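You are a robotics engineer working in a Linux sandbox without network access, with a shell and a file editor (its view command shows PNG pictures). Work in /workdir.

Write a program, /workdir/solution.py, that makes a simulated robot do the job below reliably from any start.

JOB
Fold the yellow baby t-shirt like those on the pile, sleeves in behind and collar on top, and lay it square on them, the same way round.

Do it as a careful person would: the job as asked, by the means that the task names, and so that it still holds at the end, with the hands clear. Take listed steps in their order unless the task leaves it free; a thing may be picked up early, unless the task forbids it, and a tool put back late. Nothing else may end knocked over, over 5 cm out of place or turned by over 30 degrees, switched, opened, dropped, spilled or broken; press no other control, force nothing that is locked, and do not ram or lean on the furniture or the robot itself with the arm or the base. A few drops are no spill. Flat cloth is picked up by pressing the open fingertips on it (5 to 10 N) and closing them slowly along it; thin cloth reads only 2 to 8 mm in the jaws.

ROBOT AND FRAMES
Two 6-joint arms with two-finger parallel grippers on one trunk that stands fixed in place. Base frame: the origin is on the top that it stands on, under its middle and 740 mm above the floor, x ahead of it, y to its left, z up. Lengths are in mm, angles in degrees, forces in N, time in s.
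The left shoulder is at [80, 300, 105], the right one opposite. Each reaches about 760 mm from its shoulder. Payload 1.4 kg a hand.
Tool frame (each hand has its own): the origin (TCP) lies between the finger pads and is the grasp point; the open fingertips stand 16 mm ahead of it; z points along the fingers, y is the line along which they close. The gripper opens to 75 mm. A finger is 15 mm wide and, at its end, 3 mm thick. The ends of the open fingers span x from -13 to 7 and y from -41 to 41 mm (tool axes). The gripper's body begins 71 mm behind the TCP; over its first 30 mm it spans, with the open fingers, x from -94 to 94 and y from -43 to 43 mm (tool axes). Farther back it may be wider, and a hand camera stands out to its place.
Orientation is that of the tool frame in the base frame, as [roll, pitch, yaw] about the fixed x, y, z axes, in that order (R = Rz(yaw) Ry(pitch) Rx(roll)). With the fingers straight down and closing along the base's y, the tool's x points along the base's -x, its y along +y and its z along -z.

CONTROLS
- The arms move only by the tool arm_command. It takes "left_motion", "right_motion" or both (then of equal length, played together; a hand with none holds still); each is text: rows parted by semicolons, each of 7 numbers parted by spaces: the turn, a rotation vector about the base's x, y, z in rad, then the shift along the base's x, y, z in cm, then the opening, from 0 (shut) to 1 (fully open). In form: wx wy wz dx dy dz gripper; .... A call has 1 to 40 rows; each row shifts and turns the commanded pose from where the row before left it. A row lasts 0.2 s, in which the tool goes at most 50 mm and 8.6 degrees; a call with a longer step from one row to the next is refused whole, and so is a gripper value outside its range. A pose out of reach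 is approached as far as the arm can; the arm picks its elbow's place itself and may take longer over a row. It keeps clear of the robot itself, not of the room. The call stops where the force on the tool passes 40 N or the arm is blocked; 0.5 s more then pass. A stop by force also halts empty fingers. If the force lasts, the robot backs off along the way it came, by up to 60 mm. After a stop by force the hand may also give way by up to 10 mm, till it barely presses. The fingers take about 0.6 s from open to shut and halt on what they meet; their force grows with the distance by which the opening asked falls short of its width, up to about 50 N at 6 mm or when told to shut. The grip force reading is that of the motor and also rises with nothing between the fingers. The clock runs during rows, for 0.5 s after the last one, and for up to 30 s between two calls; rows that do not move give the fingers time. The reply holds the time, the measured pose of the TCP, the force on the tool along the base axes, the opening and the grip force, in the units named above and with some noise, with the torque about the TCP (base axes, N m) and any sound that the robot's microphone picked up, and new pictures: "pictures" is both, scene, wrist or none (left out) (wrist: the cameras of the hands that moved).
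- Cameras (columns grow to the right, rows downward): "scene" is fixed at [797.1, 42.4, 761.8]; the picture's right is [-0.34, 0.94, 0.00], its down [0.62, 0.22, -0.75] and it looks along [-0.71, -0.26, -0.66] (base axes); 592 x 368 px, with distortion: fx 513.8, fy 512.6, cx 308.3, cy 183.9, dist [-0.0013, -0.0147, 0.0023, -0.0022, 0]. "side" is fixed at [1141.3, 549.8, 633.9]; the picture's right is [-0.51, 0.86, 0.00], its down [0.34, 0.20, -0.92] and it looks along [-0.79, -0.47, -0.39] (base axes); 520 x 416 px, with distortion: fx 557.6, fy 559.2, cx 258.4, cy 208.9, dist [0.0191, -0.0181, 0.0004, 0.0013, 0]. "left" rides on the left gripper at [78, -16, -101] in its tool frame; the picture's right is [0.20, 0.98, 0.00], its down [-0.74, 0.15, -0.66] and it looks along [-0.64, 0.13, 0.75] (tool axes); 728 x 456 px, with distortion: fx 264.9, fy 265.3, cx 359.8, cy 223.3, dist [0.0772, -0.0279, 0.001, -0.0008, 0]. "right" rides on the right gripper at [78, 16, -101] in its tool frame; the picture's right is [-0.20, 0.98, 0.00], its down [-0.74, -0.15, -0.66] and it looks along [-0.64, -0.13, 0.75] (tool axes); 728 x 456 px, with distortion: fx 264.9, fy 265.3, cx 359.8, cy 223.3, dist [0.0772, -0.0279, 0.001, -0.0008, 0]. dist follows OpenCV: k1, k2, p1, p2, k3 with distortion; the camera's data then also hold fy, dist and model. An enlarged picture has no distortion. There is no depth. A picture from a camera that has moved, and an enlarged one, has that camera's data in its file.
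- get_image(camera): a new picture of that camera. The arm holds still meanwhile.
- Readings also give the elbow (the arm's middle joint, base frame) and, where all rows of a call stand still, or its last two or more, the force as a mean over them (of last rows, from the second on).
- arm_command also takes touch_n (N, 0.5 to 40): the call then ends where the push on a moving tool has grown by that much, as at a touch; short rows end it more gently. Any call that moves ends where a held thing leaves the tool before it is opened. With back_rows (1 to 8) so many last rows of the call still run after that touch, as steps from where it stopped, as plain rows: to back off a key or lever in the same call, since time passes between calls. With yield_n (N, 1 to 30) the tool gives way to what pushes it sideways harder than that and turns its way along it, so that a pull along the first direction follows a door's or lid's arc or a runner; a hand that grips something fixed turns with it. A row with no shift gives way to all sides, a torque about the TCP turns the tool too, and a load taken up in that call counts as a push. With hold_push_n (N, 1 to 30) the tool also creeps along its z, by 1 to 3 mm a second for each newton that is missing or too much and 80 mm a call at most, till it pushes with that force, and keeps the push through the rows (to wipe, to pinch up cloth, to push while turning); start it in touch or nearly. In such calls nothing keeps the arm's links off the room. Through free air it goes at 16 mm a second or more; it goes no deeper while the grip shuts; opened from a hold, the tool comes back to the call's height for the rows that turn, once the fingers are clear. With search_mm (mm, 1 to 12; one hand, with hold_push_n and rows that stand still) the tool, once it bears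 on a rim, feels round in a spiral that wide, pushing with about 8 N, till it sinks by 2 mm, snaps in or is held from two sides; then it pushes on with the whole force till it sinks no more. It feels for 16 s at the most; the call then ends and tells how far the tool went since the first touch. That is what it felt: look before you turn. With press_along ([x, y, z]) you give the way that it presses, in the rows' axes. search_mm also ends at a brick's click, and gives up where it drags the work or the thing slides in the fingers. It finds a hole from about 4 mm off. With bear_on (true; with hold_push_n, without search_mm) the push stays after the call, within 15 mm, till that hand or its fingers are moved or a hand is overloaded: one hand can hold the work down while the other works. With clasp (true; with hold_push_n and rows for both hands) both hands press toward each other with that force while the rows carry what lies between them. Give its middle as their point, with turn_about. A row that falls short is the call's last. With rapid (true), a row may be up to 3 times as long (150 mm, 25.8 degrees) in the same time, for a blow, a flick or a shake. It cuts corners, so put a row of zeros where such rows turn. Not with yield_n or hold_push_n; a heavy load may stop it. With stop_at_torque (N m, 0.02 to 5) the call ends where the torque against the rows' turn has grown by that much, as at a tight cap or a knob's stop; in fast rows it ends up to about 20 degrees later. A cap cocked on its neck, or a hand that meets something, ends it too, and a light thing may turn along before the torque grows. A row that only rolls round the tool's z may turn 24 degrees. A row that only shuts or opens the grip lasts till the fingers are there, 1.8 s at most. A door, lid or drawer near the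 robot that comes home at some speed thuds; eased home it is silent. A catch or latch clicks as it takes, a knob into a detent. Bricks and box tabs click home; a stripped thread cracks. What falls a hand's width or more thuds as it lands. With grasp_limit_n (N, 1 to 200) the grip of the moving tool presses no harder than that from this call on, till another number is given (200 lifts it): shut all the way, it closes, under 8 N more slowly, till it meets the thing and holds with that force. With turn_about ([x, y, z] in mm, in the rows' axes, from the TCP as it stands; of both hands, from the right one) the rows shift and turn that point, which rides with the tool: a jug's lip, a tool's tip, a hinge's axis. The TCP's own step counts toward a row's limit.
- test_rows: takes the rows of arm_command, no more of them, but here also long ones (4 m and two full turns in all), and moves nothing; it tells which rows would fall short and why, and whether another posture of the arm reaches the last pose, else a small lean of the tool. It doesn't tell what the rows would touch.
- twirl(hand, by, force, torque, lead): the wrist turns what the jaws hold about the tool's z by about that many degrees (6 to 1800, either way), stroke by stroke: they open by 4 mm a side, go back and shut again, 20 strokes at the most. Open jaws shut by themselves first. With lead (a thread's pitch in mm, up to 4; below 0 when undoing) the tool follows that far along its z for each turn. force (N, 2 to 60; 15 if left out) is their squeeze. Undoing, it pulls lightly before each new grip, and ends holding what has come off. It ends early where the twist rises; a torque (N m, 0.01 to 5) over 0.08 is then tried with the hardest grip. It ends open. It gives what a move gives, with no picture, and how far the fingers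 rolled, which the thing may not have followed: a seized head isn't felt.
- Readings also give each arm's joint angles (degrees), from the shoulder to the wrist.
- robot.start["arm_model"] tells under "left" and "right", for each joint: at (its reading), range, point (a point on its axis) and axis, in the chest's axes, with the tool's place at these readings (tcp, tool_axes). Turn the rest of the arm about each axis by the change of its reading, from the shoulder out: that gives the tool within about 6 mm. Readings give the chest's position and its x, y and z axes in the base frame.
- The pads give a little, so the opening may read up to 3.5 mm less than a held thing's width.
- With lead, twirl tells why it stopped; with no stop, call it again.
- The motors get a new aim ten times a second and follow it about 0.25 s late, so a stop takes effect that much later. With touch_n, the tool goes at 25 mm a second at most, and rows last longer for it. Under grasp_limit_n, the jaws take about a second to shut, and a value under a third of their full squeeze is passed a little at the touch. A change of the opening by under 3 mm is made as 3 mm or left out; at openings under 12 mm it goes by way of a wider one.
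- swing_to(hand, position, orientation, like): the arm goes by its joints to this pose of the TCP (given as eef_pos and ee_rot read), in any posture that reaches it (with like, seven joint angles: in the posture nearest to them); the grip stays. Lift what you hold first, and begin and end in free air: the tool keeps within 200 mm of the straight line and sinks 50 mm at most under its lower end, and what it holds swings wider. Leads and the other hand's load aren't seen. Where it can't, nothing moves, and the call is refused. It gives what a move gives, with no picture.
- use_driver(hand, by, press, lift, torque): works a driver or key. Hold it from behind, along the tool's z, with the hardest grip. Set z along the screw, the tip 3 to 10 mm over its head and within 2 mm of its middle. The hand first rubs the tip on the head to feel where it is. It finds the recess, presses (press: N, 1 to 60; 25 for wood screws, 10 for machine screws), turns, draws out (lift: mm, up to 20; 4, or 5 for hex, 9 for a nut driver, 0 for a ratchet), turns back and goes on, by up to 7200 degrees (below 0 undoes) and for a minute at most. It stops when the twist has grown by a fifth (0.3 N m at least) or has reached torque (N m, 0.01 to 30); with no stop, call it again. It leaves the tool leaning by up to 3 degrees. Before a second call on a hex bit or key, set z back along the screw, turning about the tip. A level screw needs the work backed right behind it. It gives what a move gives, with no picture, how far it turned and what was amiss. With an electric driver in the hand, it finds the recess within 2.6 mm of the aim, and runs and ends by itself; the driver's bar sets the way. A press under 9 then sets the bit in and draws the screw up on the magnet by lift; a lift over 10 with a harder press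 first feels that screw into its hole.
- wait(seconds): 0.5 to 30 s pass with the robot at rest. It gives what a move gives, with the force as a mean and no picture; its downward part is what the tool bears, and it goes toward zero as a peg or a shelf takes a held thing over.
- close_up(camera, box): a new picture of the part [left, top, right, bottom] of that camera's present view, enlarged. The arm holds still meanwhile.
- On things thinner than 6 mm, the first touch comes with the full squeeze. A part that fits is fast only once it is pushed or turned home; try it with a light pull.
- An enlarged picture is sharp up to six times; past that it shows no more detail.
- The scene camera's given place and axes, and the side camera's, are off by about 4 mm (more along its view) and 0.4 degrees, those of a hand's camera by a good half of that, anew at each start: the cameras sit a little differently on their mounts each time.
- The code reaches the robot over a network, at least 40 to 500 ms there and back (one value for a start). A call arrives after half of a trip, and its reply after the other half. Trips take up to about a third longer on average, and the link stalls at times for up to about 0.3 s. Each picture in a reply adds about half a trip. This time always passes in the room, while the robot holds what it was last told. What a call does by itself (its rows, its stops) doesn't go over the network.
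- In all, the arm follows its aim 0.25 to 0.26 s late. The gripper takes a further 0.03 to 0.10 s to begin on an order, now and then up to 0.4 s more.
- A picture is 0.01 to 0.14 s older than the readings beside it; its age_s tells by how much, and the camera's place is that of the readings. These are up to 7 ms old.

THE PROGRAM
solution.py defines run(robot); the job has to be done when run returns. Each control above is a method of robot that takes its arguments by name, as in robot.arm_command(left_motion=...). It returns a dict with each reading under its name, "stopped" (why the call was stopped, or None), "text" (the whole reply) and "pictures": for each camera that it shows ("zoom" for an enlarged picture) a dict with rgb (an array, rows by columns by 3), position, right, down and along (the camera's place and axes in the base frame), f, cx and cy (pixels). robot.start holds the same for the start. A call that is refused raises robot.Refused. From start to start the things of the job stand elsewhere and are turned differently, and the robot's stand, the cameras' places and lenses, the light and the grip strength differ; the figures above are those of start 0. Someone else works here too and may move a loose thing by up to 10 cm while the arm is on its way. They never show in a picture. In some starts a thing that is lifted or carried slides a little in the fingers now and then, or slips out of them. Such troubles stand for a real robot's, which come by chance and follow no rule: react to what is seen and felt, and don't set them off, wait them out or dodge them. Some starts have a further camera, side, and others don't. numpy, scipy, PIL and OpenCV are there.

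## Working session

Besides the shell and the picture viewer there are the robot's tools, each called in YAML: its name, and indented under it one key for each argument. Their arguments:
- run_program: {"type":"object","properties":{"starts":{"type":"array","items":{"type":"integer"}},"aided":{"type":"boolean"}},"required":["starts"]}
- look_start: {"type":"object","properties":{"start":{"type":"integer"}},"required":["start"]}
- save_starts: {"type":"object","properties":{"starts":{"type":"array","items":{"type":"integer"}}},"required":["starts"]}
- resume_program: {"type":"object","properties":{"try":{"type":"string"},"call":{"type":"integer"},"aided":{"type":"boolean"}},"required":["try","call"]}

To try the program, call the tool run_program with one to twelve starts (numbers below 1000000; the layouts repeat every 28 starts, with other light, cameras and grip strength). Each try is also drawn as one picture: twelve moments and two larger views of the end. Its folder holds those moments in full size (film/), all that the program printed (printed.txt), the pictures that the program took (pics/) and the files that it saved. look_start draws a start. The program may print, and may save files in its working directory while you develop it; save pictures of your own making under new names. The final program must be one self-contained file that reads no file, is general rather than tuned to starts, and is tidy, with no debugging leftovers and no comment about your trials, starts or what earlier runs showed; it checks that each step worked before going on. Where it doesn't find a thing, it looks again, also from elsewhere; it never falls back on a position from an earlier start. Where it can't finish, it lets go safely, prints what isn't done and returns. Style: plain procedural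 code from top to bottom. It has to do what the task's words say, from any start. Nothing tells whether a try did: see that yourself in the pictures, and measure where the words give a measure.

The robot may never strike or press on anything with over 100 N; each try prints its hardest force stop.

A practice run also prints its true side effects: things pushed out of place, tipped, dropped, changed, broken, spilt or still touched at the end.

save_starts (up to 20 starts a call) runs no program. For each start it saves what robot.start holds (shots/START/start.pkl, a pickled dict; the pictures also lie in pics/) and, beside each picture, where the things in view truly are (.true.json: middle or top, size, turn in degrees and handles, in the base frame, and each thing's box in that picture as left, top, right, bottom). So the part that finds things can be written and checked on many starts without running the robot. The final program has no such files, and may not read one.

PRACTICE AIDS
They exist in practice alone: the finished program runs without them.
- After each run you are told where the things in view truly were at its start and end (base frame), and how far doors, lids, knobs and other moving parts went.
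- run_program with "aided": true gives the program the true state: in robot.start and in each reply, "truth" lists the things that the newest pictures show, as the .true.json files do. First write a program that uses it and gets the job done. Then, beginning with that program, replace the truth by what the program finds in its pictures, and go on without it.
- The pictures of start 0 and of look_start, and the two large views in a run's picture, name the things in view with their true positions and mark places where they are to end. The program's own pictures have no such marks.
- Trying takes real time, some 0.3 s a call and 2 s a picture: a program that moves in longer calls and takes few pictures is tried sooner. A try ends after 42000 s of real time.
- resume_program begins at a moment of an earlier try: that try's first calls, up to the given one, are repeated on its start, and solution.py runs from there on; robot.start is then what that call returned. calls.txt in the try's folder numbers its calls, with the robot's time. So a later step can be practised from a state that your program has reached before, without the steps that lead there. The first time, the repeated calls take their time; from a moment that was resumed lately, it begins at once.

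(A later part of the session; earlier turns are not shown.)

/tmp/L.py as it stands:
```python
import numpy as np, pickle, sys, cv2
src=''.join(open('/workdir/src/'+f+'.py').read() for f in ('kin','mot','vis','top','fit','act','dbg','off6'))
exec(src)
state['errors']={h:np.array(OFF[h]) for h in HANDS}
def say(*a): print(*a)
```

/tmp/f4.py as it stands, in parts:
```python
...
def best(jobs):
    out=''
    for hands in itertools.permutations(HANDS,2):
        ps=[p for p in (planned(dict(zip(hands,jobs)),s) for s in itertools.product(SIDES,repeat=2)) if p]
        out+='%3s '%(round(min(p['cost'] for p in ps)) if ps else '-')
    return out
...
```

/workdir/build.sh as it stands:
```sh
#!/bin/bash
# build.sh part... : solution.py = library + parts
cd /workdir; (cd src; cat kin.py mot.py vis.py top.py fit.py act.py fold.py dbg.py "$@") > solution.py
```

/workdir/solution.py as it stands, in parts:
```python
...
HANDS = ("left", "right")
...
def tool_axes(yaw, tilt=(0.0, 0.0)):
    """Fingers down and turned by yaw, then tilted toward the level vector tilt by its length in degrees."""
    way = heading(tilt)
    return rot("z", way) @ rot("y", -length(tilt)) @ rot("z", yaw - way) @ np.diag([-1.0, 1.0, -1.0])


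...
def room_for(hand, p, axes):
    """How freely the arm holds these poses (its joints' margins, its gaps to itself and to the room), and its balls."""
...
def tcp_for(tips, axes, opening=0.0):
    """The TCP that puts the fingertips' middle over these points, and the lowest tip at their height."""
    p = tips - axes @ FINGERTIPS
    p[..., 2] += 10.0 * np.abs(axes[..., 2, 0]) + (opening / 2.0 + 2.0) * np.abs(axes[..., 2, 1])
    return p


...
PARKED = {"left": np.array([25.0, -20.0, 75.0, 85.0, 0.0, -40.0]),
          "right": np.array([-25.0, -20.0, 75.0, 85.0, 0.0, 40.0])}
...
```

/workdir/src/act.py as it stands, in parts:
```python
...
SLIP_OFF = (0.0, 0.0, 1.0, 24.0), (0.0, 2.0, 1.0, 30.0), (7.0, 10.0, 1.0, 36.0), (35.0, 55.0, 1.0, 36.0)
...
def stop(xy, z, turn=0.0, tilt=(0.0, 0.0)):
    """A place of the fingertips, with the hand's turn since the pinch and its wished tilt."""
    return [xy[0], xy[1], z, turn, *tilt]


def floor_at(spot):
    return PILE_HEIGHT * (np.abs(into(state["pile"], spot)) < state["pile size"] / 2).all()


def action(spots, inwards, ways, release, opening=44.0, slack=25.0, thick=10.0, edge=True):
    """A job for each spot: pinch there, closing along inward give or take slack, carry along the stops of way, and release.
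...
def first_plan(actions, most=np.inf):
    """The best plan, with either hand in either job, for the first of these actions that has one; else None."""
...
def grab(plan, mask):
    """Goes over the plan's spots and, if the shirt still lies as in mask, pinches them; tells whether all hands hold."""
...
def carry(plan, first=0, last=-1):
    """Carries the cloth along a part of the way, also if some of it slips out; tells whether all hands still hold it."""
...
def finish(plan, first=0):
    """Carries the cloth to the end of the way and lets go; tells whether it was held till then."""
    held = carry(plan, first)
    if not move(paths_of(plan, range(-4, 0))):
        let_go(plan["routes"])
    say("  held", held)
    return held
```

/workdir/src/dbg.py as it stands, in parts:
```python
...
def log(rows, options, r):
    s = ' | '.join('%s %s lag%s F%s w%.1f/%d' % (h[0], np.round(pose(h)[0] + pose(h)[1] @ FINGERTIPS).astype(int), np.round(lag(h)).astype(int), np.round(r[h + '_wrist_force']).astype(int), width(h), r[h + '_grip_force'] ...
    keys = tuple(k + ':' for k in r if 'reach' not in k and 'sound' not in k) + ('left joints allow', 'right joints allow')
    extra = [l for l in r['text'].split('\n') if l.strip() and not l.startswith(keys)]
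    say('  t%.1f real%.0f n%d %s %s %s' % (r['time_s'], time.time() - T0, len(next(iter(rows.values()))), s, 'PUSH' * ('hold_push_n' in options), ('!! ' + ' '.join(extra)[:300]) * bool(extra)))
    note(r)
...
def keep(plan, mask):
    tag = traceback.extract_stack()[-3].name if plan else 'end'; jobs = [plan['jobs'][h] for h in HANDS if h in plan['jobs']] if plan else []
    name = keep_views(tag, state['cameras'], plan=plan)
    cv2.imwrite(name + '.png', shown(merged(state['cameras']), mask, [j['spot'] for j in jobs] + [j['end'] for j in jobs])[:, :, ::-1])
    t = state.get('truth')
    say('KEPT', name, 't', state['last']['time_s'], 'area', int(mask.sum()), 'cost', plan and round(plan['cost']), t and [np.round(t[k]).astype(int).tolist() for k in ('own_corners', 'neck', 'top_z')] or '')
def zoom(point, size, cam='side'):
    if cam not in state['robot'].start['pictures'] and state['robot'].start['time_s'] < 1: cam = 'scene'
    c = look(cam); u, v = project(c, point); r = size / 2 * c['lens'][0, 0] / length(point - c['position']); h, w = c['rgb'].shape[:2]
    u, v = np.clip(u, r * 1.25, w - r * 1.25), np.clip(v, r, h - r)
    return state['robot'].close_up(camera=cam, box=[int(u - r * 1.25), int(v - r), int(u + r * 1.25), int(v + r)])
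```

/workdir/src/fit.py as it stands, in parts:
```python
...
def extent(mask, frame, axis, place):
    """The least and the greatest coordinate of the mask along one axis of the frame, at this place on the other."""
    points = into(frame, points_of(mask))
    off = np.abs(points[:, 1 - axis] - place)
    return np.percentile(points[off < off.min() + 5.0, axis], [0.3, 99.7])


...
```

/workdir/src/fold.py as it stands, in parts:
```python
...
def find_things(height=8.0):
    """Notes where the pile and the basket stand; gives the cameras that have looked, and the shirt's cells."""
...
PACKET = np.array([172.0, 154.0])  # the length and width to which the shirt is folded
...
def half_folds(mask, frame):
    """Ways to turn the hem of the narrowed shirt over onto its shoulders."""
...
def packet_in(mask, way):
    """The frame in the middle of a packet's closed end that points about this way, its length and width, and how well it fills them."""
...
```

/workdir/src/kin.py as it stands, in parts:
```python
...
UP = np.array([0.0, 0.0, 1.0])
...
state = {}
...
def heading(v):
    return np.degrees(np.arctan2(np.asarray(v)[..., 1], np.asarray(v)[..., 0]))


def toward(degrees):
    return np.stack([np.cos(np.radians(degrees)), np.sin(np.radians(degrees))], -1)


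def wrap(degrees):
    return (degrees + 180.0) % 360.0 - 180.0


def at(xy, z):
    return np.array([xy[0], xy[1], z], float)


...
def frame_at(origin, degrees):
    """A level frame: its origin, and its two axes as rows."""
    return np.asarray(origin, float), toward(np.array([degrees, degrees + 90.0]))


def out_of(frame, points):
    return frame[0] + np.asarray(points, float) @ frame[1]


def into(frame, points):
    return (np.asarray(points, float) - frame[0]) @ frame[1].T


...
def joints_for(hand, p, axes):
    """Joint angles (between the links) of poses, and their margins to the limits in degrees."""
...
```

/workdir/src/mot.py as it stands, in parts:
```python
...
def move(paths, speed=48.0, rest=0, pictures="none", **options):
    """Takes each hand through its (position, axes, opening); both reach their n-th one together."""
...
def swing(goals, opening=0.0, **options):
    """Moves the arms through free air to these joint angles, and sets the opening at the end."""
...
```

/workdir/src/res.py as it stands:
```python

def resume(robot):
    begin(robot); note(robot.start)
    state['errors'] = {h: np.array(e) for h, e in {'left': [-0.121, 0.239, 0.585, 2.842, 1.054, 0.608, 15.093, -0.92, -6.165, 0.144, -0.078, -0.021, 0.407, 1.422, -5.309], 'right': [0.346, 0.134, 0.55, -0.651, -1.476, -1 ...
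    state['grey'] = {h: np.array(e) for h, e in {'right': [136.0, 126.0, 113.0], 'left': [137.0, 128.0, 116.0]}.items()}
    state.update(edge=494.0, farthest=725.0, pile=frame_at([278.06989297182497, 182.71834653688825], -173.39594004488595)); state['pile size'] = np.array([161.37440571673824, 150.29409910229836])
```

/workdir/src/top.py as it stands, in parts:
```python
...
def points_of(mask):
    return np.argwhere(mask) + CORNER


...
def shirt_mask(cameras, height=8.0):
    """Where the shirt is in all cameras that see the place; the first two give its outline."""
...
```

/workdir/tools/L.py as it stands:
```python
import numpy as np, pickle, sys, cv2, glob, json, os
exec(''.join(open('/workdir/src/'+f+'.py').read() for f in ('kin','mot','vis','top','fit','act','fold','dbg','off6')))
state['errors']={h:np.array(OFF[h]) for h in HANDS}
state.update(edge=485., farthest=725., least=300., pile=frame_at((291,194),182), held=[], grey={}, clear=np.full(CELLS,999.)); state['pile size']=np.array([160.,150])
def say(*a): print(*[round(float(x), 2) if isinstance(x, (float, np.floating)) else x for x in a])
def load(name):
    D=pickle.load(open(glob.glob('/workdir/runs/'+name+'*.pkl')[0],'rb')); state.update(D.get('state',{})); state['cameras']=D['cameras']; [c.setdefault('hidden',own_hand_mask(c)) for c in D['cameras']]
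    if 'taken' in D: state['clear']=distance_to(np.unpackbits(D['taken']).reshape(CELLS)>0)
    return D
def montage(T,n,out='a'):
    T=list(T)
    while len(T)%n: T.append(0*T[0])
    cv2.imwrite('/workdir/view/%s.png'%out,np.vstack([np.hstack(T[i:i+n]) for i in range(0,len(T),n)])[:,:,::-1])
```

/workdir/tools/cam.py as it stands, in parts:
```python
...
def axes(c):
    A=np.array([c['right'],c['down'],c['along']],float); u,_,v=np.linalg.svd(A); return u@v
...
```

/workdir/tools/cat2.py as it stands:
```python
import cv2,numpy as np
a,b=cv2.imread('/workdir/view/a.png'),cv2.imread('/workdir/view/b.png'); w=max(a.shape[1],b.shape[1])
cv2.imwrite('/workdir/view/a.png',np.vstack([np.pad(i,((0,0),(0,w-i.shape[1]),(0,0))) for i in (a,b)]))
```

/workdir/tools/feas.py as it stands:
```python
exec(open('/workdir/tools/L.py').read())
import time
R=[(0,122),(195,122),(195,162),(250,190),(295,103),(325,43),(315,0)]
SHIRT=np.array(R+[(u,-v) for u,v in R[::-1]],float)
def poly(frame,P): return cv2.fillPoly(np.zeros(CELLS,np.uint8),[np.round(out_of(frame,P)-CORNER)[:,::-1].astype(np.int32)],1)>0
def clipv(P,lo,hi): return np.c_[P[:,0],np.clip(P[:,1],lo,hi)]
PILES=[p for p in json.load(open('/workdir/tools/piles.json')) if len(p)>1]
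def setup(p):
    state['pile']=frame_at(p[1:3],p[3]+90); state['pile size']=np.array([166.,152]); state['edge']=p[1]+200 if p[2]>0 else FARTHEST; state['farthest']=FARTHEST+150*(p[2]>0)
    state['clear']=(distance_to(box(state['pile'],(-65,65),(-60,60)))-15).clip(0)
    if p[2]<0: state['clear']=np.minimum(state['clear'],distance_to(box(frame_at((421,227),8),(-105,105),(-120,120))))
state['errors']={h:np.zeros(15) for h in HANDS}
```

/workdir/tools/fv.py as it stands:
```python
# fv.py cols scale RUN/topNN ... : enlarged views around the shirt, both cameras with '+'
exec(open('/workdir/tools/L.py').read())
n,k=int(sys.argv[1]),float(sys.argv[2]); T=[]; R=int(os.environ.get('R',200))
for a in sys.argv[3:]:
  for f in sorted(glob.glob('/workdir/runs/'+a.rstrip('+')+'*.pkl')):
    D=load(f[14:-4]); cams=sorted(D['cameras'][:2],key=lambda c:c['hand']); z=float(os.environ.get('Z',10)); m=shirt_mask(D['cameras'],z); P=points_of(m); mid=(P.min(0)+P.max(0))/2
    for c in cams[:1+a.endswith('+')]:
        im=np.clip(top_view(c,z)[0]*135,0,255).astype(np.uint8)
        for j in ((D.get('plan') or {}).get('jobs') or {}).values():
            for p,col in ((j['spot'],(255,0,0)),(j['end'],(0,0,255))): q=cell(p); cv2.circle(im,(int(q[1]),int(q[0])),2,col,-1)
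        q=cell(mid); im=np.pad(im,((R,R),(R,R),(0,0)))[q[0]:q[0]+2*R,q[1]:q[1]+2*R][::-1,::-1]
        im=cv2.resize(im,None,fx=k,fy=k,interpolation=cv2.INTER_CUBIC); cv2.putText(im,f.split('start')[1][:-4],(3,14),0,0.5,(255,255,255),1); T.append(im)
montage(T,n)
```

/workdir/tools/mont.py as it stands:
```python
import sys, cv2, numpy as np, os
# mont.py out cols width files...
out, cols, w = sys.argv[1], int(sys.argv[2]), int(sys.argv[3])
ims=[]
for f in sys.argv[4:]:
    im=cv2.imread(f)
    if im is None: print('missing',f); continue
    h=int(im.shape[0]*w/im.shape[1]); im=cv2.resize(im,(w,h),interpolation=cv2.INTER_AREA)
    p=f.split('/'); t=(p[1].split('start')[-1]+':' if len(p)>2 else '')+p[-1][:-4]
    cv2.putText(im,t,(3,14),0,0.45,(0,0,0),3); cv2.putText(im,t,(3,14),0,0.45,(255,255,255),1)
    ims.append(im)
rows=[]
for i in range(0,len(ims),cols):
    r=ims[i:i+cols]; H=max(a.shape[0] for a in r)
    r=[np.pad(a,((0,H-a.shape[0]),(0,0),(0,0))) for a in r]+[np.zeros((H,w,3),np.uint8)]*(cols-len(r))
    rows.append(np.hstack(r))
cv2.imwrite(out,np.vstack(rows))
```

View /workdir/view/a.png

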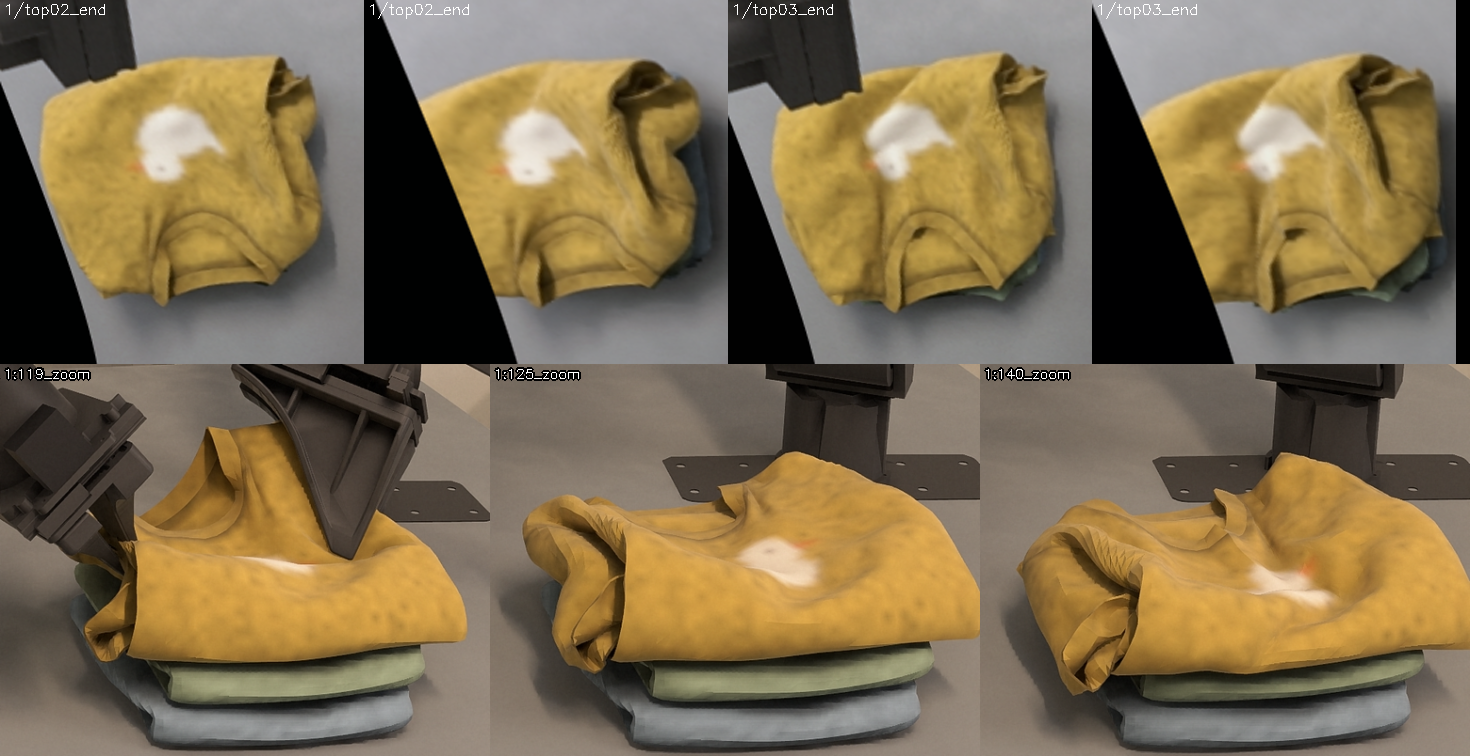

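```bash
cd /workdir
cat > src/e28.py <<'E'
PAT_OFF = (0.0, 2.0, 1.0, 50.0), (0.0, 6.0, 1.0, 50.0), (0.0, 20.0, 1.0, 50.0), (0.0, 50.0, 1.0, 50.0)

def pats(mask, frame):
    for i, u in enumerate((45.0, 145.0, 245.0)):
        spots = out_of(frame, [(u, v) for v in extent(mask, frame, 1, u) + [8.0, -8.0]])
        plan = first_plan([action(spots, [frame[1][0]] * 2, [[stop(s, 20.0)] for s in spots], PAT_OFF, 50.0, slack=10.0, thick=30.0)])
        routes = plan["routes"]; shift = at(25.0 * frame[1][0], 0.0)
        if not i: swing({hand: joints_for(hand, places[0], axes[0])[0] for hand, (places, axes) in routes.items()}, 50.0)
        go = lambda *z: {hand: [(places[2] + shift + k * UP, axes[2], 50.0) for k in z] for hand, (places, axes) in routes.items()}
        move(go(50.0, 0.0)); move(go(0.0, 1.0, 0.0, 1.0), hold_push_n=6.0, press_along=[0, 0, -1]); move(go(50.0))

def turnings(mask, packet, long, goal, over):
    turn = wrap(heading(goal[1][0]) - heading(packet[1][0]) + 180.0 * over)
    corners = extent(mask, packet, 1, 35.0) + [24.0, -24.0]
    spots = out_of(packet, [(extent(mask, packet, 0, v)[0] + 32.0, v) for v in corners])
    floor, end, high = floor_at(goal[0]), 36.0 - long / 2, long + 5.0
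    for hover in HOVERS:
        way = [(out_of(packet, (u, corners.mean())), floor_at(spots[0]) + z, 0.0, 0.0) for u, z in ((35.0, 100.0), (70.0, high + 10.0))]
        way += [(out_of(goal, (a, 0.0)), floor + z, turn, tilt) for a, z, tilt in (
            (hover - 40.0, high, 0.0), (hover, 135.0, 10.0), (hover, 92.0, 15.0), (0.65 * hover + 0.35 * end, 90.0, 25.0),
            (0.25 * hover + 0.75 * end, 62.0, 30.0), (end, 24.0, 40.0))]
        ways = [[stop(xy + v * toward(heading(packet[1][1]) + turned), z, turned, tilt * goal[1][0]) for xy, z, turned, tilt in way]
                for v in corners - corners.mean()]
        say("hover", hover)
        yield action(spots, [packet[1][0]] * 2, ways, SLIP_OFF, opening=56.0, slack=8.0, thick=30.0)

HOVERS = (110.0, 100.0, 90.0, 75.0)
PACKET[0] = 176.0

def flip(way):
    cameras, mask = find_things(18.0); packet, size, fill = packet_in(mask, way); say("PACKET", packet[0], heading(packet[1][0]), size, fill)
    zoom(at(points_of(mask).mean(0), 20), 220)
    plan = first_plan(turnings(mask, packet, size[0], state["pile"], True))
    for h, (p, ax) in plan['routes'].items(): say(h, np.degrees(np.arcsin(ax[:, :2, 2] @ state['pile'][1].T)).T)
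    if grab(plan, mask):
        carry(plan, 0, 4); zoom(at(out_of(state["pile"], (50, 0)), 100), 260)
        carry(plan, 4, 7); zoom(at(state["pile"][0], 60), 220); finish(plan, 7)
    cameras, mask = find_things(58.0); keep(None, mask); zoom(at(state["pile"][0], 50), 200)
    say("RESULT", np.percentile(into(state["pile"], points_of(mask)), [0.2, 99.8], axis=0).T.ravel())
E
cat > src/e29.py <<'E'
def run(robot):
    resume(robot); frame = frame_at((156.0, -55.0), 0.3)
    cameras, mask = find_things(9.0); keep(None, mask); zoom(at(points_of(mask).mean(0), 20), 240)
    pats(mask, frame)
    cameras, mask = find_things(9.0); zoom(at(points_of(mask).mean(0), 20), 240)
    plan = first_plan(half_folds(mask, frame))
    if plan and grab(plan, mask): finish(plan)
    flip(0.0)
E
./build.sh res.py e28.py e29.py; python3 - <<'E'
exec(open('/workdir/tools/L.py').read()); exec(open('/workdir/src/e28.py').read())
D=load('053_start1/top08'); mask=shirt_mask(D['cameras'],18.); packet,size,fill=packet_in(mask,0)
plan=first_plan(turnings(mask,packet,size[0],state['pile'],True)); print(plan['cost'])
for h,(p,ax) in plan['routes'].items(): print(h,np.degrees(np.arcsin(ax[:,:2,2]@state['pile'][1].T)).T)
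D=load('053_start1/top07'); mask=shirt_mask(D['cameras'],9.); frame = frame_at((156.0, -55.0), 0.3)
for u in (45,145,245):
        spots = out_of(frame, [(u, v) for v in extent(mask, frame, 1, u) + [8.0, -8.0]])
        plan = first_plan([action(spots, [frame[1][0]] * 2, [[stop(s, 20.0)] for s in spots], PAT_OFF, 50.0, slack=10.0, thick=30.0)]); print(plan and [plan['cost']]+[np.degrees(np.arcsin(ax[2,:2,2])) for p,ax in plan['routes'].values()])
E
```

```text
hover 110.0
98.70377784834454
right [[ -5.  -5.  -5.  -5.  -5.  -7.  -3.  -1.   0.   8.  14.  20.  21.  22.  22.  22.  21.  17.]
 [-26. -27. -27. -27. -27. -26. -28. -29. -31. -27. -27. -29. -34. -39. -40. -40. -43. -52.]]
left [[ -1.  -1.  -1.  -1.  -2.  -8. -14. -19. -23. -16.  -7.  -0.  11.  19.  18.  18.  16.   6.]
 [ 27.  27.  27.  27.  27.  27.  25.  24.  26.  29.  24.  21.  20.  19.  19.  19.  19.  19.]]
[np.float64(11.389395547527409), array([-1., 37.]), array([  6., -17.])]
[np.float64(3.6426412477966554), array([ 3., 17.]), array([  4., -26.])]
[np.float64(2.996706043468305), array([ 4., 15.]), array([  5., -26.])]
```

resume_program:
  try: "053_start1"
  call: 61
  aided: true

```text
start 1: the program ran to its end; ended at 338 s after 44 calls; force stops 0; side effects: none; picture: runs/057_start1/film.png
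truly, at the start (base frame, mm): baby t-shirt middle [275.0, -188.0, 28.0], its own corners (two of the hem, then the upper outer ends) [[289.0, -161.0, 1.0], [252.0, -150.0, 1.0], [228.0, -229.0, 1.0], [308.0, -94.0, 24.0]], the middle of its top edge [350.0, -219.0, 8.0], 25% lying open; folded baby t-shirt middle [275.0, 183.0, 30.0], turned 97.0 degrees; folded baby t-shirt middle [278.0, 181.0, 10.0], turned 94.0 degrees
truly, at the end (base frame, mm): baby t-shirt middle [291.0, 184.0, 57.0], its own corners (two of the hem, then the upper outer ends) [[242.0, 144.0, 55.0], [244.0, 247.0, 42.0], [275.0, 224.0, 57.0], [265.0, 128.0, 49.0]], the middle of its top edge [211.0, 166.0, 43.0], 29% lying open
```

```bash
cd /workdir; cut -c1-220 runs/057_start1/log.txt | grep -v ' n1[2-9] \| n2[0-9] \| n2 ';  python3 tools/mont.py view/b.png 3 490 runs/057_*/pics/*zoom.png; R=185 Z=15 python3 tools/fv.py 4 1.0 057_start1/top; python3 tools/cat2.py
```

```text
  pile [278. 183.] -173.25 [161. 150.]
KEPT top01_end t 237.3 area 50949 cost None [[[166, -107, 26], [163, -22, 20], [372, -9, 19], [417, -123, 17]], [485, -54, 2], 40]
  t245.5 real54 n4 r [ 197 -127    9] lag[5 2 0] F[0 0 0] w49.8/0 | l [198  22   5] lag[  3 -10   1] F[-1  0  2] w50.4/0  
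  t247.2 real72 n4 r [ 199 -125    1] lag[ 2 -1 -5] F[-1 -6 18] w49.8/0 | l [199  18   0] lag[ 2 -6 -5] F[-1  2 17] w50.2/0 PUSH 
  t250.8 real92 n5 r [ 294 -129    9] lag[ 7  1 -4] F[-1  1  1] w49.8/0 | l [297  29   6] lag[  4 -10   2] F[0 0 2] w50.4/0  
  t252.6 real107 n4 r [ 299 -125    2] lag[ 3 -2 -5] F[0 0 1] w49.8/0 | l [299  25   0] lag[ 1 -6 -5] F[-1  3 16] w50.4/0 PUSH 
  t256.2 real129 n5 r [ 392 -130   11] lag[ 9  0 -6] F[0 0 1] w49.8/0 | l [397  27   7] lag[ 4 -8  0] F[0 0 1] w50.4/0  
  t258.1 real143 n4 r [ 395 -128    2] lag[ 6 -1 -5] F[0 0 1] w49.8/0 | l [400  25  -1] lag[ 1 -6 -5] F[ 1  0 10] w50.4/0 PUSH 
  pile [278. 184.] -173.15 [161. 150.]
KEPT top02_run t 269.5 area 51535 cost 34 [[[167, -105, 26], [163, -24, 19], [372, -12, 19], [416, -120, 17]], [486, -53, 2], 37]
  gone [-3  0] 523 523
  t284.2 real226 n9 r [ 173 -108   -1] lag[ 7  0 -5] F[-4 -6 16] w2.6/49 | l [174 -16   1] lag[ 1  3 -5] F[-3  7 14] w1.8/49 PUSH 
  t287.4 real255 n11 r [ 411 -107   38] lag[-2 -1 -2] F[-4 -1 -1] w2.4/49 | l [414   0  31] lag[-6 -2  5] F[-5  2 -1] w1.8/50  
  t289.2 real273 n4 r [ 424 -108   89] lag[-1  1  2] F[0 0 0] w32.0/0 | l [425  -4  92] lag[-2  2  4] F[ 0 -1 -1] w31.8/0  
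  held True
  pile [279. 182.] -173.69 [162. 151.]
PACKET [293. -61.] 4.19 [178. 162.] 0.92
hover 110.0
right [[ -3.  -3.  -3.  -3.  -4.  -6.  -4.  -1.   1.   9.  14.  21.  23.  24.  26.  27.  26.  20.]
 [-27. -27. -27. -27. -27. -27. -27. -29. -32. -30. -30. -32. -37. -43. -45. -46. -48. -55.]]
left [[ -2.  -2.  -2.  -2.  -2.  -7. -13. -18. -23. -15.  -6.   0.  11.  19.  18.  18.  16.   6.]
 [ 26.  27.  27.  27.  27.  27.  27.  26.  27.  29.  23.  20.  20.  20.  20.  20.  20.  22.]]
KEPT top03_flip t 298.9 area 26366 cost 87 [[[442, -85, 12], [424, -7, 35], [363, -17, 15], [406, -118, 21]], [476, -54, 2], 56]
  gone [-3  0] 959 959
  t312.7 real362 n10 r [ 336 -104    2] lag[ 1 -6 -5] F[-3 -5 13] w7.6/19 | l [326  -6   2] lag[-3  5 -5] F[-5  7 12] w7.4/15 PUSH 
  t320.2 real460 n6 r [300 131 107] lag[-3 -3  2] F[-3 -3 -2] w6.4/14 | l [289 242 103] lag[-4 -2  2] F[ 0 -2 -1] w6.8/12  
  t325.0 real529 n5 r [371 134 123] lag[2 1 5] F[4 2 1] w35.6/0 | l [368 248 120] lag[-8  0  3] F[ 0  0 -1] w35.6/0  
  held True
KEPT top04_end t 334.9 area 26264 cost None [[[242, 144, 55], [244, 247, 42], [275, 224, 57], [265, 128, 49]], [211, 166, 43], 84]
RESULT [-89.  77. -83.  85.]
```

View /workdir/view/a.png

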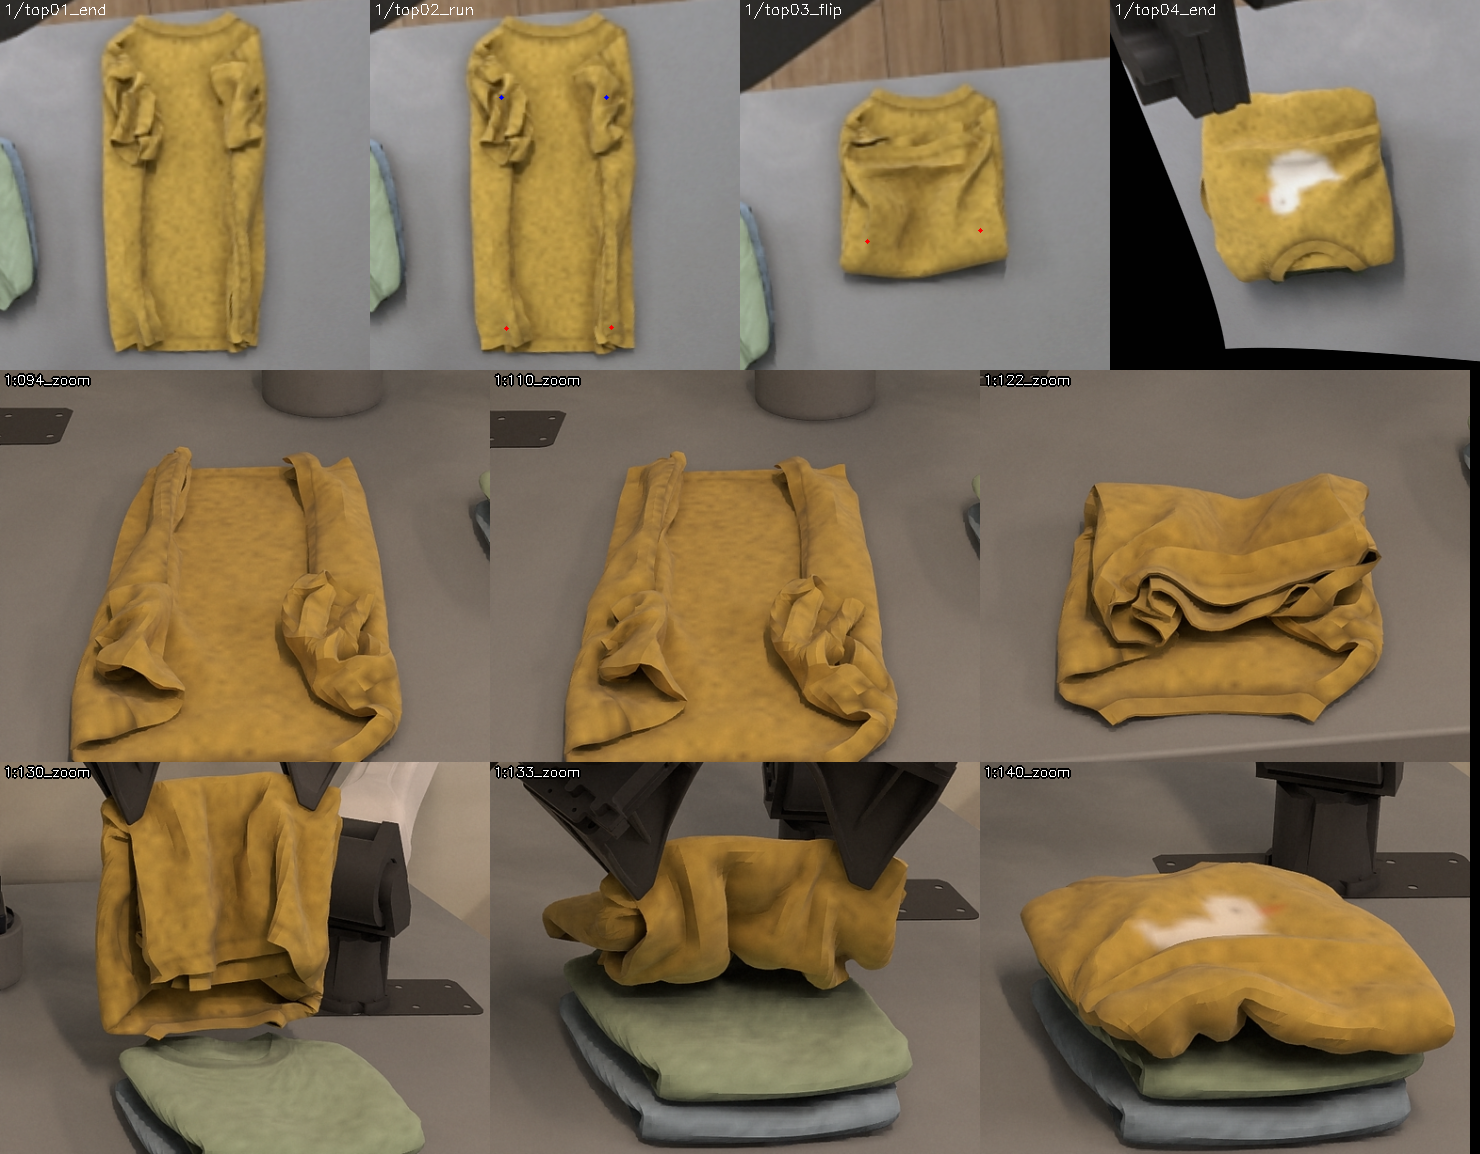

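```bash
cd /workdir; grep -n '' runs/057_start1/calls.txt | sed -n '80,90p'
cat > /tmp/f9.py <<'E'
exec(open('/workdir/tools/feas.py').read())
def tr(packet,long,goal,hover,skew,inset):
    turn = wrap(heading(goal[1][0]) - heading(packet[1][0]) + 180.0)
    corners=np.array([-76+24,76-inset]); spots=out_of(packet,[(32,v) for v in corners]); floor=40; end=36-long/2; high=long+5
    way = [(out_of(packet, (u, 0)), z, 0.0, 0.0) for u, z in ((35.0, 100.0), (70.0, high + 10.0))]
    way += [(out_of(goal, (a, 0.0)), floor + z, turn-s*skew, tilt) for a, z, s, tilt in (
            (hover - 45.0, high-10, 0.7, 0.0), (hover-8, 125.0, 1, 10.0), (hover, 88.0, 1, 15.0), (0.65 * hover + 0.35 * end, 86.0, 0.5, 25.0),
            (0.25 * hover + 0.75 * end, 62.0, 0, 30.0), (end, 24.0, 0, 40.0))]
    ways = [[stop(xy + v * toward(heading(packet[1][1]) + turned), z, turned, tilt * goal[1][0]) for xy, z, turned, tilt in way] for v in corners]
    return action(spots, [packet[1][0]] * 2, ways, SLIP_OFF, opening=56.0, slack=8.0, thick=30.0)
for p in PILES[int(sys.argv[1])::2]:
    if p[2]<0: continue
    setup(p); pk=frame_at((280,-45),0); out=[]
    for hover in (110,95,80,65,50,35):
        pl=first_plan([tr(pk,178,state['pile'],hover,0,24)])
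        if pl: out+=[hover,round(pl['cost'])]; break
    print(p,out,flush=True)
E
export OPENBLAS_NUM_THREADS=1; python3 /tmp/f9.py 0 & python3 /tmp/f9.py 1; wait
```

```text
80:80 277.5 s arm_command
81:81 279.5 s arm_command
82:82 280.9 s arm_command
83:83 284.2 s arm_command
84:84 287.4 s arm_command
85:85 289.2 s arm_command
86:86 293.6 s arm_command
87:87 298.9 s arm_command
88:88 300.5 s get_image
89:89 301.2 s close_up
90:90 306.4 s arm_command
[0, 265, 149, 90] [110, 80]
[1, 275, 183, 97] [110, 88]
[3, 320, 184, 92] [110, 101]
[2, 259, 213, 91] [95, 118]
[5, 239, 199, 91] [80, 123]
[9, 288, 192, 90] [110, 109]
[4, 232, 225, 95] [65, 158]
[6, 275, 166, 95] [110, 78]
[8, 270, 173, 87] [110, 101]
[11, 244, 263, 98] [65, 134]
[13, 300, 166, 94] [110, 90]
[10, 223, 217, 90] [65, 212]
[15, 287, 167, 95] [110, 85]
[12, 224, 141, 90] [110, 74]
[17, 270, 141, 95] [110, 72]
[16, 300, 190, 89] [110, 105]
[21, 306, 208, 90] [110, 110]
[18, 275, 144, 87] [110, 87]
[20, 302, 163, 85] [110, 99]
[24, 276, 258, 96] [95, 135]
[22, 279, 180, 96] [110, 85]
[26, 328, 161, 92] [110, 93]
[25, 237, 199, 90] [80, 125]
[27, 252, 256, 95] [80, 161]
```

```bash
cd /workdir; cat > src/e29.py <<'E'
HOVERS = (65.0,)
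def push(mask, frame, by):
    """Pushes along the frame's first axis."""
    u = extent(mask, frame, 0, 0.0)[0]; way = heading(frame[1][0]); best = []
    for hand in HANDS:
        for yaw in (way, way + 180):
            axes = tool_axes(yaw); P = np.array([tcp_for(at(out_of(frame, (u + d, 0)), z), axes) for d, z in ((-28, 110), (-28, 47), (by - 6, 47), (by - 25, 52), (by - 30, 110))])
            best.append((room_for(hand, P, np.array([axes] * 5))[0].min(), hand, axes, P))
    r, hand, axes, P = max(best, key=lambda b: b[0]); say("push", hand, r)
    swing({**PARKED, hand: joints_for(hand, P[0], axes)[0]}, 70.0); move({hand: [(p, axes, 70.0) for p in P[1:]]}, speed=15.0)
    cameras, mask = find_things(58.0); keep(None, mask); zoom(at(state["pile"][0], 50), 200)
    say("RESULT", np.percentile(into(state["pile"], points_of(mask)), [0.2, 99.8], axis=0).T.ravel()); return mask

def run(robot):
    resume(robot); flip(0.0); mask = shirt_mask(state["cameras"], 58.0)
    mask = push(mask, state["pile"], 25.0)
    push(mask, frame_at(state["pile"][0], heading(state["pile"][1][0]) - 90.0), 15.0)
E
sed -i 's/floor_at(goal\[0\]), 36.0 - long \/ 2,/floor_at(goal[0]), 8.0 - long \/ 2,/; s/carry(plan, 0, 4); zoom.*//; s/carry(plan, 4, 7); zoom.*finish(plan, 7)/finish(plan)/' src/e28.py; ./build.sh res.py e28.py e29.py; python3 -c "import ast;ast.parse(open('/workdir/solution.py').read())"
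```

```text
(no output)
```

resume_program:
  try: "057_start1"
  call: 85
  aided: true

```text
start 1: the program ran to its end; ended at 371 s after 26 calls; force stops 0; side effects: none; picture: runs/058_start1/film.png
truly, at the start (base frame, mm): baby t-shirt middle [275.0, -188.0, 28.0], its own corners (two of the hem, then the upper outer ends) [[289.0, -161.0, 1.0], [252.0, -150.0, 1.0], [228.0, -229.0, 1.0], [308.0, -94.0, 24.0]], the middle of its top edge [350.0, -219.0, 8.0], 25% lying open; folded baby t-shirt middle [275.0, 183.0, 30.0], turned 97.0 degrees; folded baby t-shirt middle [278.0, 181.0, 10.0], turned 94.0 degrees
truly, at the end (base frame, mm): baby t-shirt middle [317.0, 192.0, 56.0], its own corners (two of the hem, then the upper outer ends) [[267.0, 147.0, 51.0], [267.0, 256.0, 42.0], [295.0, 232.0, 53.0], [288.0, 130.0, 54.0]], the middle of its top edge [237.0, 178.0, 42.0], 28% lying open
```

```bash
cd /workdir; cut -c1-220 runs/058_start1/log.txt | grep -v '^  t';  python3 tools/mont.py view/b.png 3 490 $(ls runs/058_*/pics/*zoom.png | tail -3); R=130 Z=58 python3 tools/fv.py 4 1.4 058_start1/top0{2,3,4}; python3 tools/cat2.py
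```

```text
  pile [279. 183.] -173.12 [161. 150.]
PACKET [293. -60.] 3.73 [179. 162.] 0.92
hover 65.0
right [[ -4.  -4.  -4.  -4.  -4.  -7.  -4.  -2.  -0.   8.  13.  19.  21.  22.  23.  24.  23.  18.]
 [-26. -27. -27. -27. -27. -27. -29. -32. -36. -32. -31. -34. -43. -49. -50. -51. -53. -61.]]
left [[ -1.  -1.  -1.  -1.  -1.  -5.  -9. -15. -20. -13.  -2.   3.  11.  17.  17.  16.  15.   5.]
 [ 27.  27.  27.  27.  27.  26.  24.  22.  22.  23.  21.  20.  20.  20.  21.  21.  22.  22.]]
KEPT top01_flip t 299.0 area 26565 cost 91 [[[442, -85, 12], [424, -7, 35], [363, -17, 15], [406, -118, 21]], [476, -54, 2], 56]
  gone [0 0] 962 962
  held True
KEPT top02_end t 330.0 area 24729 cost None [[[268, 147, 51], [267, 256, 42], [296, 232, 53], [289, 131, 53]], [238, 178, 43], 85]
RESULT [-115.   49.  -87.   81.]
push left 4.21
KEPT top03_end t 348.0 area 23728 cost None [[[267, 147, 51], [267, 256, 42], [295, 232, 53], [288, 130, 54]], [237, 178, 42], 85]
RESULT [-105.   49.  -89.   82.]
push left 9.12
KEPT top04_end t 368.4 area 23359 cost None [[[267, 147, 51], [267, 256, 42], [295, 232, 53], [288, 130, 54]], [237, 178, 42], 85]
RESULT [-104.   49.  -87.   81.]
```

View /workdir/view/a.png

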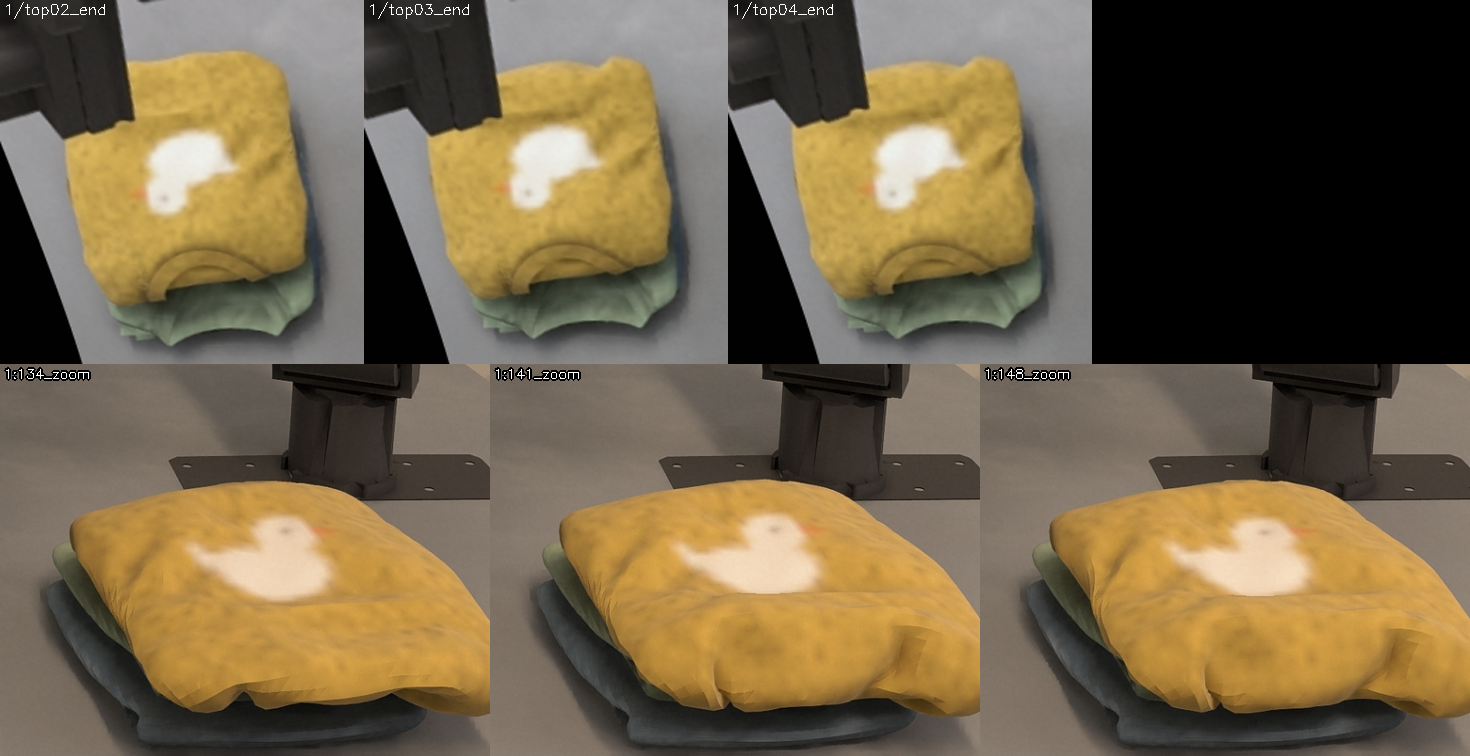

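```bash
cd /workdir
python3 - <<'E'
import glob,re
for d in sorted(glob.glob('/workdir/runs/053_start*')):
    out=[]; fl=''
    L=open(d+'/log.txt').read().split('\n')
    for i,l in enumerate(L):
        if l.startswith('  flat?'):
            n=lambda k:[float(x) for x in re.findall(r'-?\d+\.?\d*',re.search(k+r' \[(.*?)\]',l).group(1))]
            fl='(w%d s%d/%d sl%d)'%(min(n('widths')),min(n('short')),max(n('short')),min(n('sleeves')))
        if l.startswith(('HEM','SPREAD','SIDE','HALF')):
            k=L[i+1].split()[1][3:5] if L[i+1].startswith('KEPT') else '--'
            t=l.split(']')[1].replace(' ','') if l.startswith('HEM') else l[:2].lower()
            out.append(k+fl+t if l.startswith('HEM') or fl else t); fl=''
    print(d.split('start')[1],' '.join(out))
E
```

```text
0 sp sp sp sp sp 06(w244 s74/104 sl199)-179turn 07-89updirect 08(w216 s0/0 sl155)-4direct 09(w217 s0/0 sl157)sp sp 11(w239 s28/84 sl173)-165turn 12-90updirect 13(w242 s0/0 sl158)si si si ha sp sp sp sp sp sp sp --113upnone sp sp 26(w147 s28/170 sl110)105direct sp
1 sp sp 03(w233 s94/120 sl171)179turn 04(w246 s-13/-1 sl154)-89direct 05(w247 s-14/0 sl162)si si ha
11 sp sp sp 04(w243 s75/103 sl187)-173turn 05(w242 s-9/3 sl147)-90direct 06(w242 s-5/10 sl148)si 07(w203 s-6/1 sl122)3direct 08(w212 s-5/-1 sl142)-2direct 09(w198 s-13/21 sl126)sp sp sp 12(w241 s97/127 sl174)-176turn 13(w245 s-12/1 sl160)-87direct 14(w244 s-10/-2 sl162)si si 16(w213 s-21/6 sl124)2direct 17(w235 s-14/4 sl123)-3direct 18(w215 s-2/25 sl132)sp sp 20-154updirect 21(w206 s4/31 sl148)0direct 22(w238 s-12/10 sl153)si si si si si sp
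12 sp sp 03(w254 s62/85 sl196)-180turn 04(w253 s-11/-8 sl130)-88direct 05(w247 s0/0 sl148)si si ha sp sp sp sp sp 13(w251 s72/94 sl185)180turn 14-92updirect 15(w240 s0/0 sl150)si si si si si sp sp 22(w238 s28/108 sl132)-101direct 23-78updirect sp sp sp sp
14 sp sp sp 04(w247 s74/98 sl200)-177turn 05-91updirect 06(w226 s-9/8 sl152)8direct 07(w236 s-15/-8 sl140)sp sp sp 10(w233 s75/98 sl172)178turn 11(w247 s-7/4 sl153)-88direct 12(w247 s-13/2 sl157)si si si si sp sp 18(w232 s33/83 sl128)-4direct 19(w234 s10/80 sl121)-170turn 20-87updirect 21(w242 s-12/6 sl149)si si si si si sp sp
18 sp sp sp 04(w197 s35/192 sl121)42direct 05-3upturn 06(w248 s7/20 sl136)-91direct 07(w242 s0/7 sl157)si si si 10(w215 s-14/2 sl115)5direct 11(w226 s0/0 sl148)si si si si 15(w207 s0/0 sl121)3direct 16(w213 s0/0 sl121)-5direct 17(w210 s0/0 sl119)sp sp 19(w238 s76/97 sl173)-176turn 20-91updirect 21(w241 s0/0 sl160)si si si si 25(w205 s0/0 sl140)1direct 26(w202 s0/0 sl137)-1direct 27(w212 s0/0 sl130)sp
19 sp sp sp 04(w250 s-4/1 sl206)-178turn 05(w252 s-10/-5 sl152)-88direct 06(w253 s-12/3 sl149)si 07(w192 s-18/8 sl100)6direct sp sp sp sp sp sp sp sp 16(w224 s78/107 sl174)173turn 17(w251 s-10/5 sl152)-90direct 18(w223 s-16/-2 sl159)si si ha sp sp sp sp 29(w213 s51/89 sl127)-5direct
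2 sp sp 03(w246 s78/105 sl203)-177turn 04(w250 s-9/-6 sl158)-88direct 05(w253 s0/0 sl164)si si ha sp sp 12126updirect 13(w232 s0/0 sl138)1direct 14(w241 s0/5 sl141)sp sp 16-168updirect 17(w234 s0/11 sl162)si si si si si sp sp 24(w235 s52/96 sl123)-172turn 25-90updirect 26(w217 s-4/23 sl161)8direct 27(w211 s0/41 sl133)sp sp
21 sp sp sp sp 05(w243 s79/101 sl199)179turn 06-89updirect sp sp sp 10(w242 s71/96 sl164)178turn 11-89updirect 12(w228 s-1/0 sl159)si si ha
3 sp sp 03(w239 s83/106 sl184)-173turn 04(w239 s-8/-3 sl144)-91direct sp sp sp sp sp sp sp sp sp 14(w249 s70/93 sl196)-179turn 15(w247 s-9/1 sl173)-92direct sp sp 1892updirect 19(w276 s109/137 sl154)-81direct 20(w224 s34/56 sl149)sp sp 22(w241 s83/108 sl171)-175turn 23(w239 s-10/4 sl155)-88direct 24(w240 s0/2 sl156)si si sp sp
4 sp sp 03(w244 s72/100 sl198)-173turn 04(w251 s-9/-7 sl154)-88direct 05(w254 s-8/0 sl162)si si sp sp sp sp 11(w249 s75/97 sl197)-171turn 12-89updirect 13(w240 s-3/0 sl159)si si ha ha ha sp sp 17-75updirect 18(w232 s-14/12 sl157)si si si si si sp sp 25(w226 s42/93 sl130)173turn 26-87updirect 27(w234 s-10/9 sl137)-6direct
7 sp sp 03(w250 s86/112 sl176)179turn 04-86updirect 05(w246 s-14/-5 sl171)si sp sp sp sp sp sp sp sp 14(w245 s75/97 sl137)179turn 15(w252 s-19/-10 sl151)-85direct 16(w227 s-19/-10 sl153)si si sp sp sp sp sp sp sp 25(w226 s47/89 sl175)-177turn 26(w251 s-16/-8 sl155)-90direct 27(w215 s-13/-4 sl157)1direct
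```

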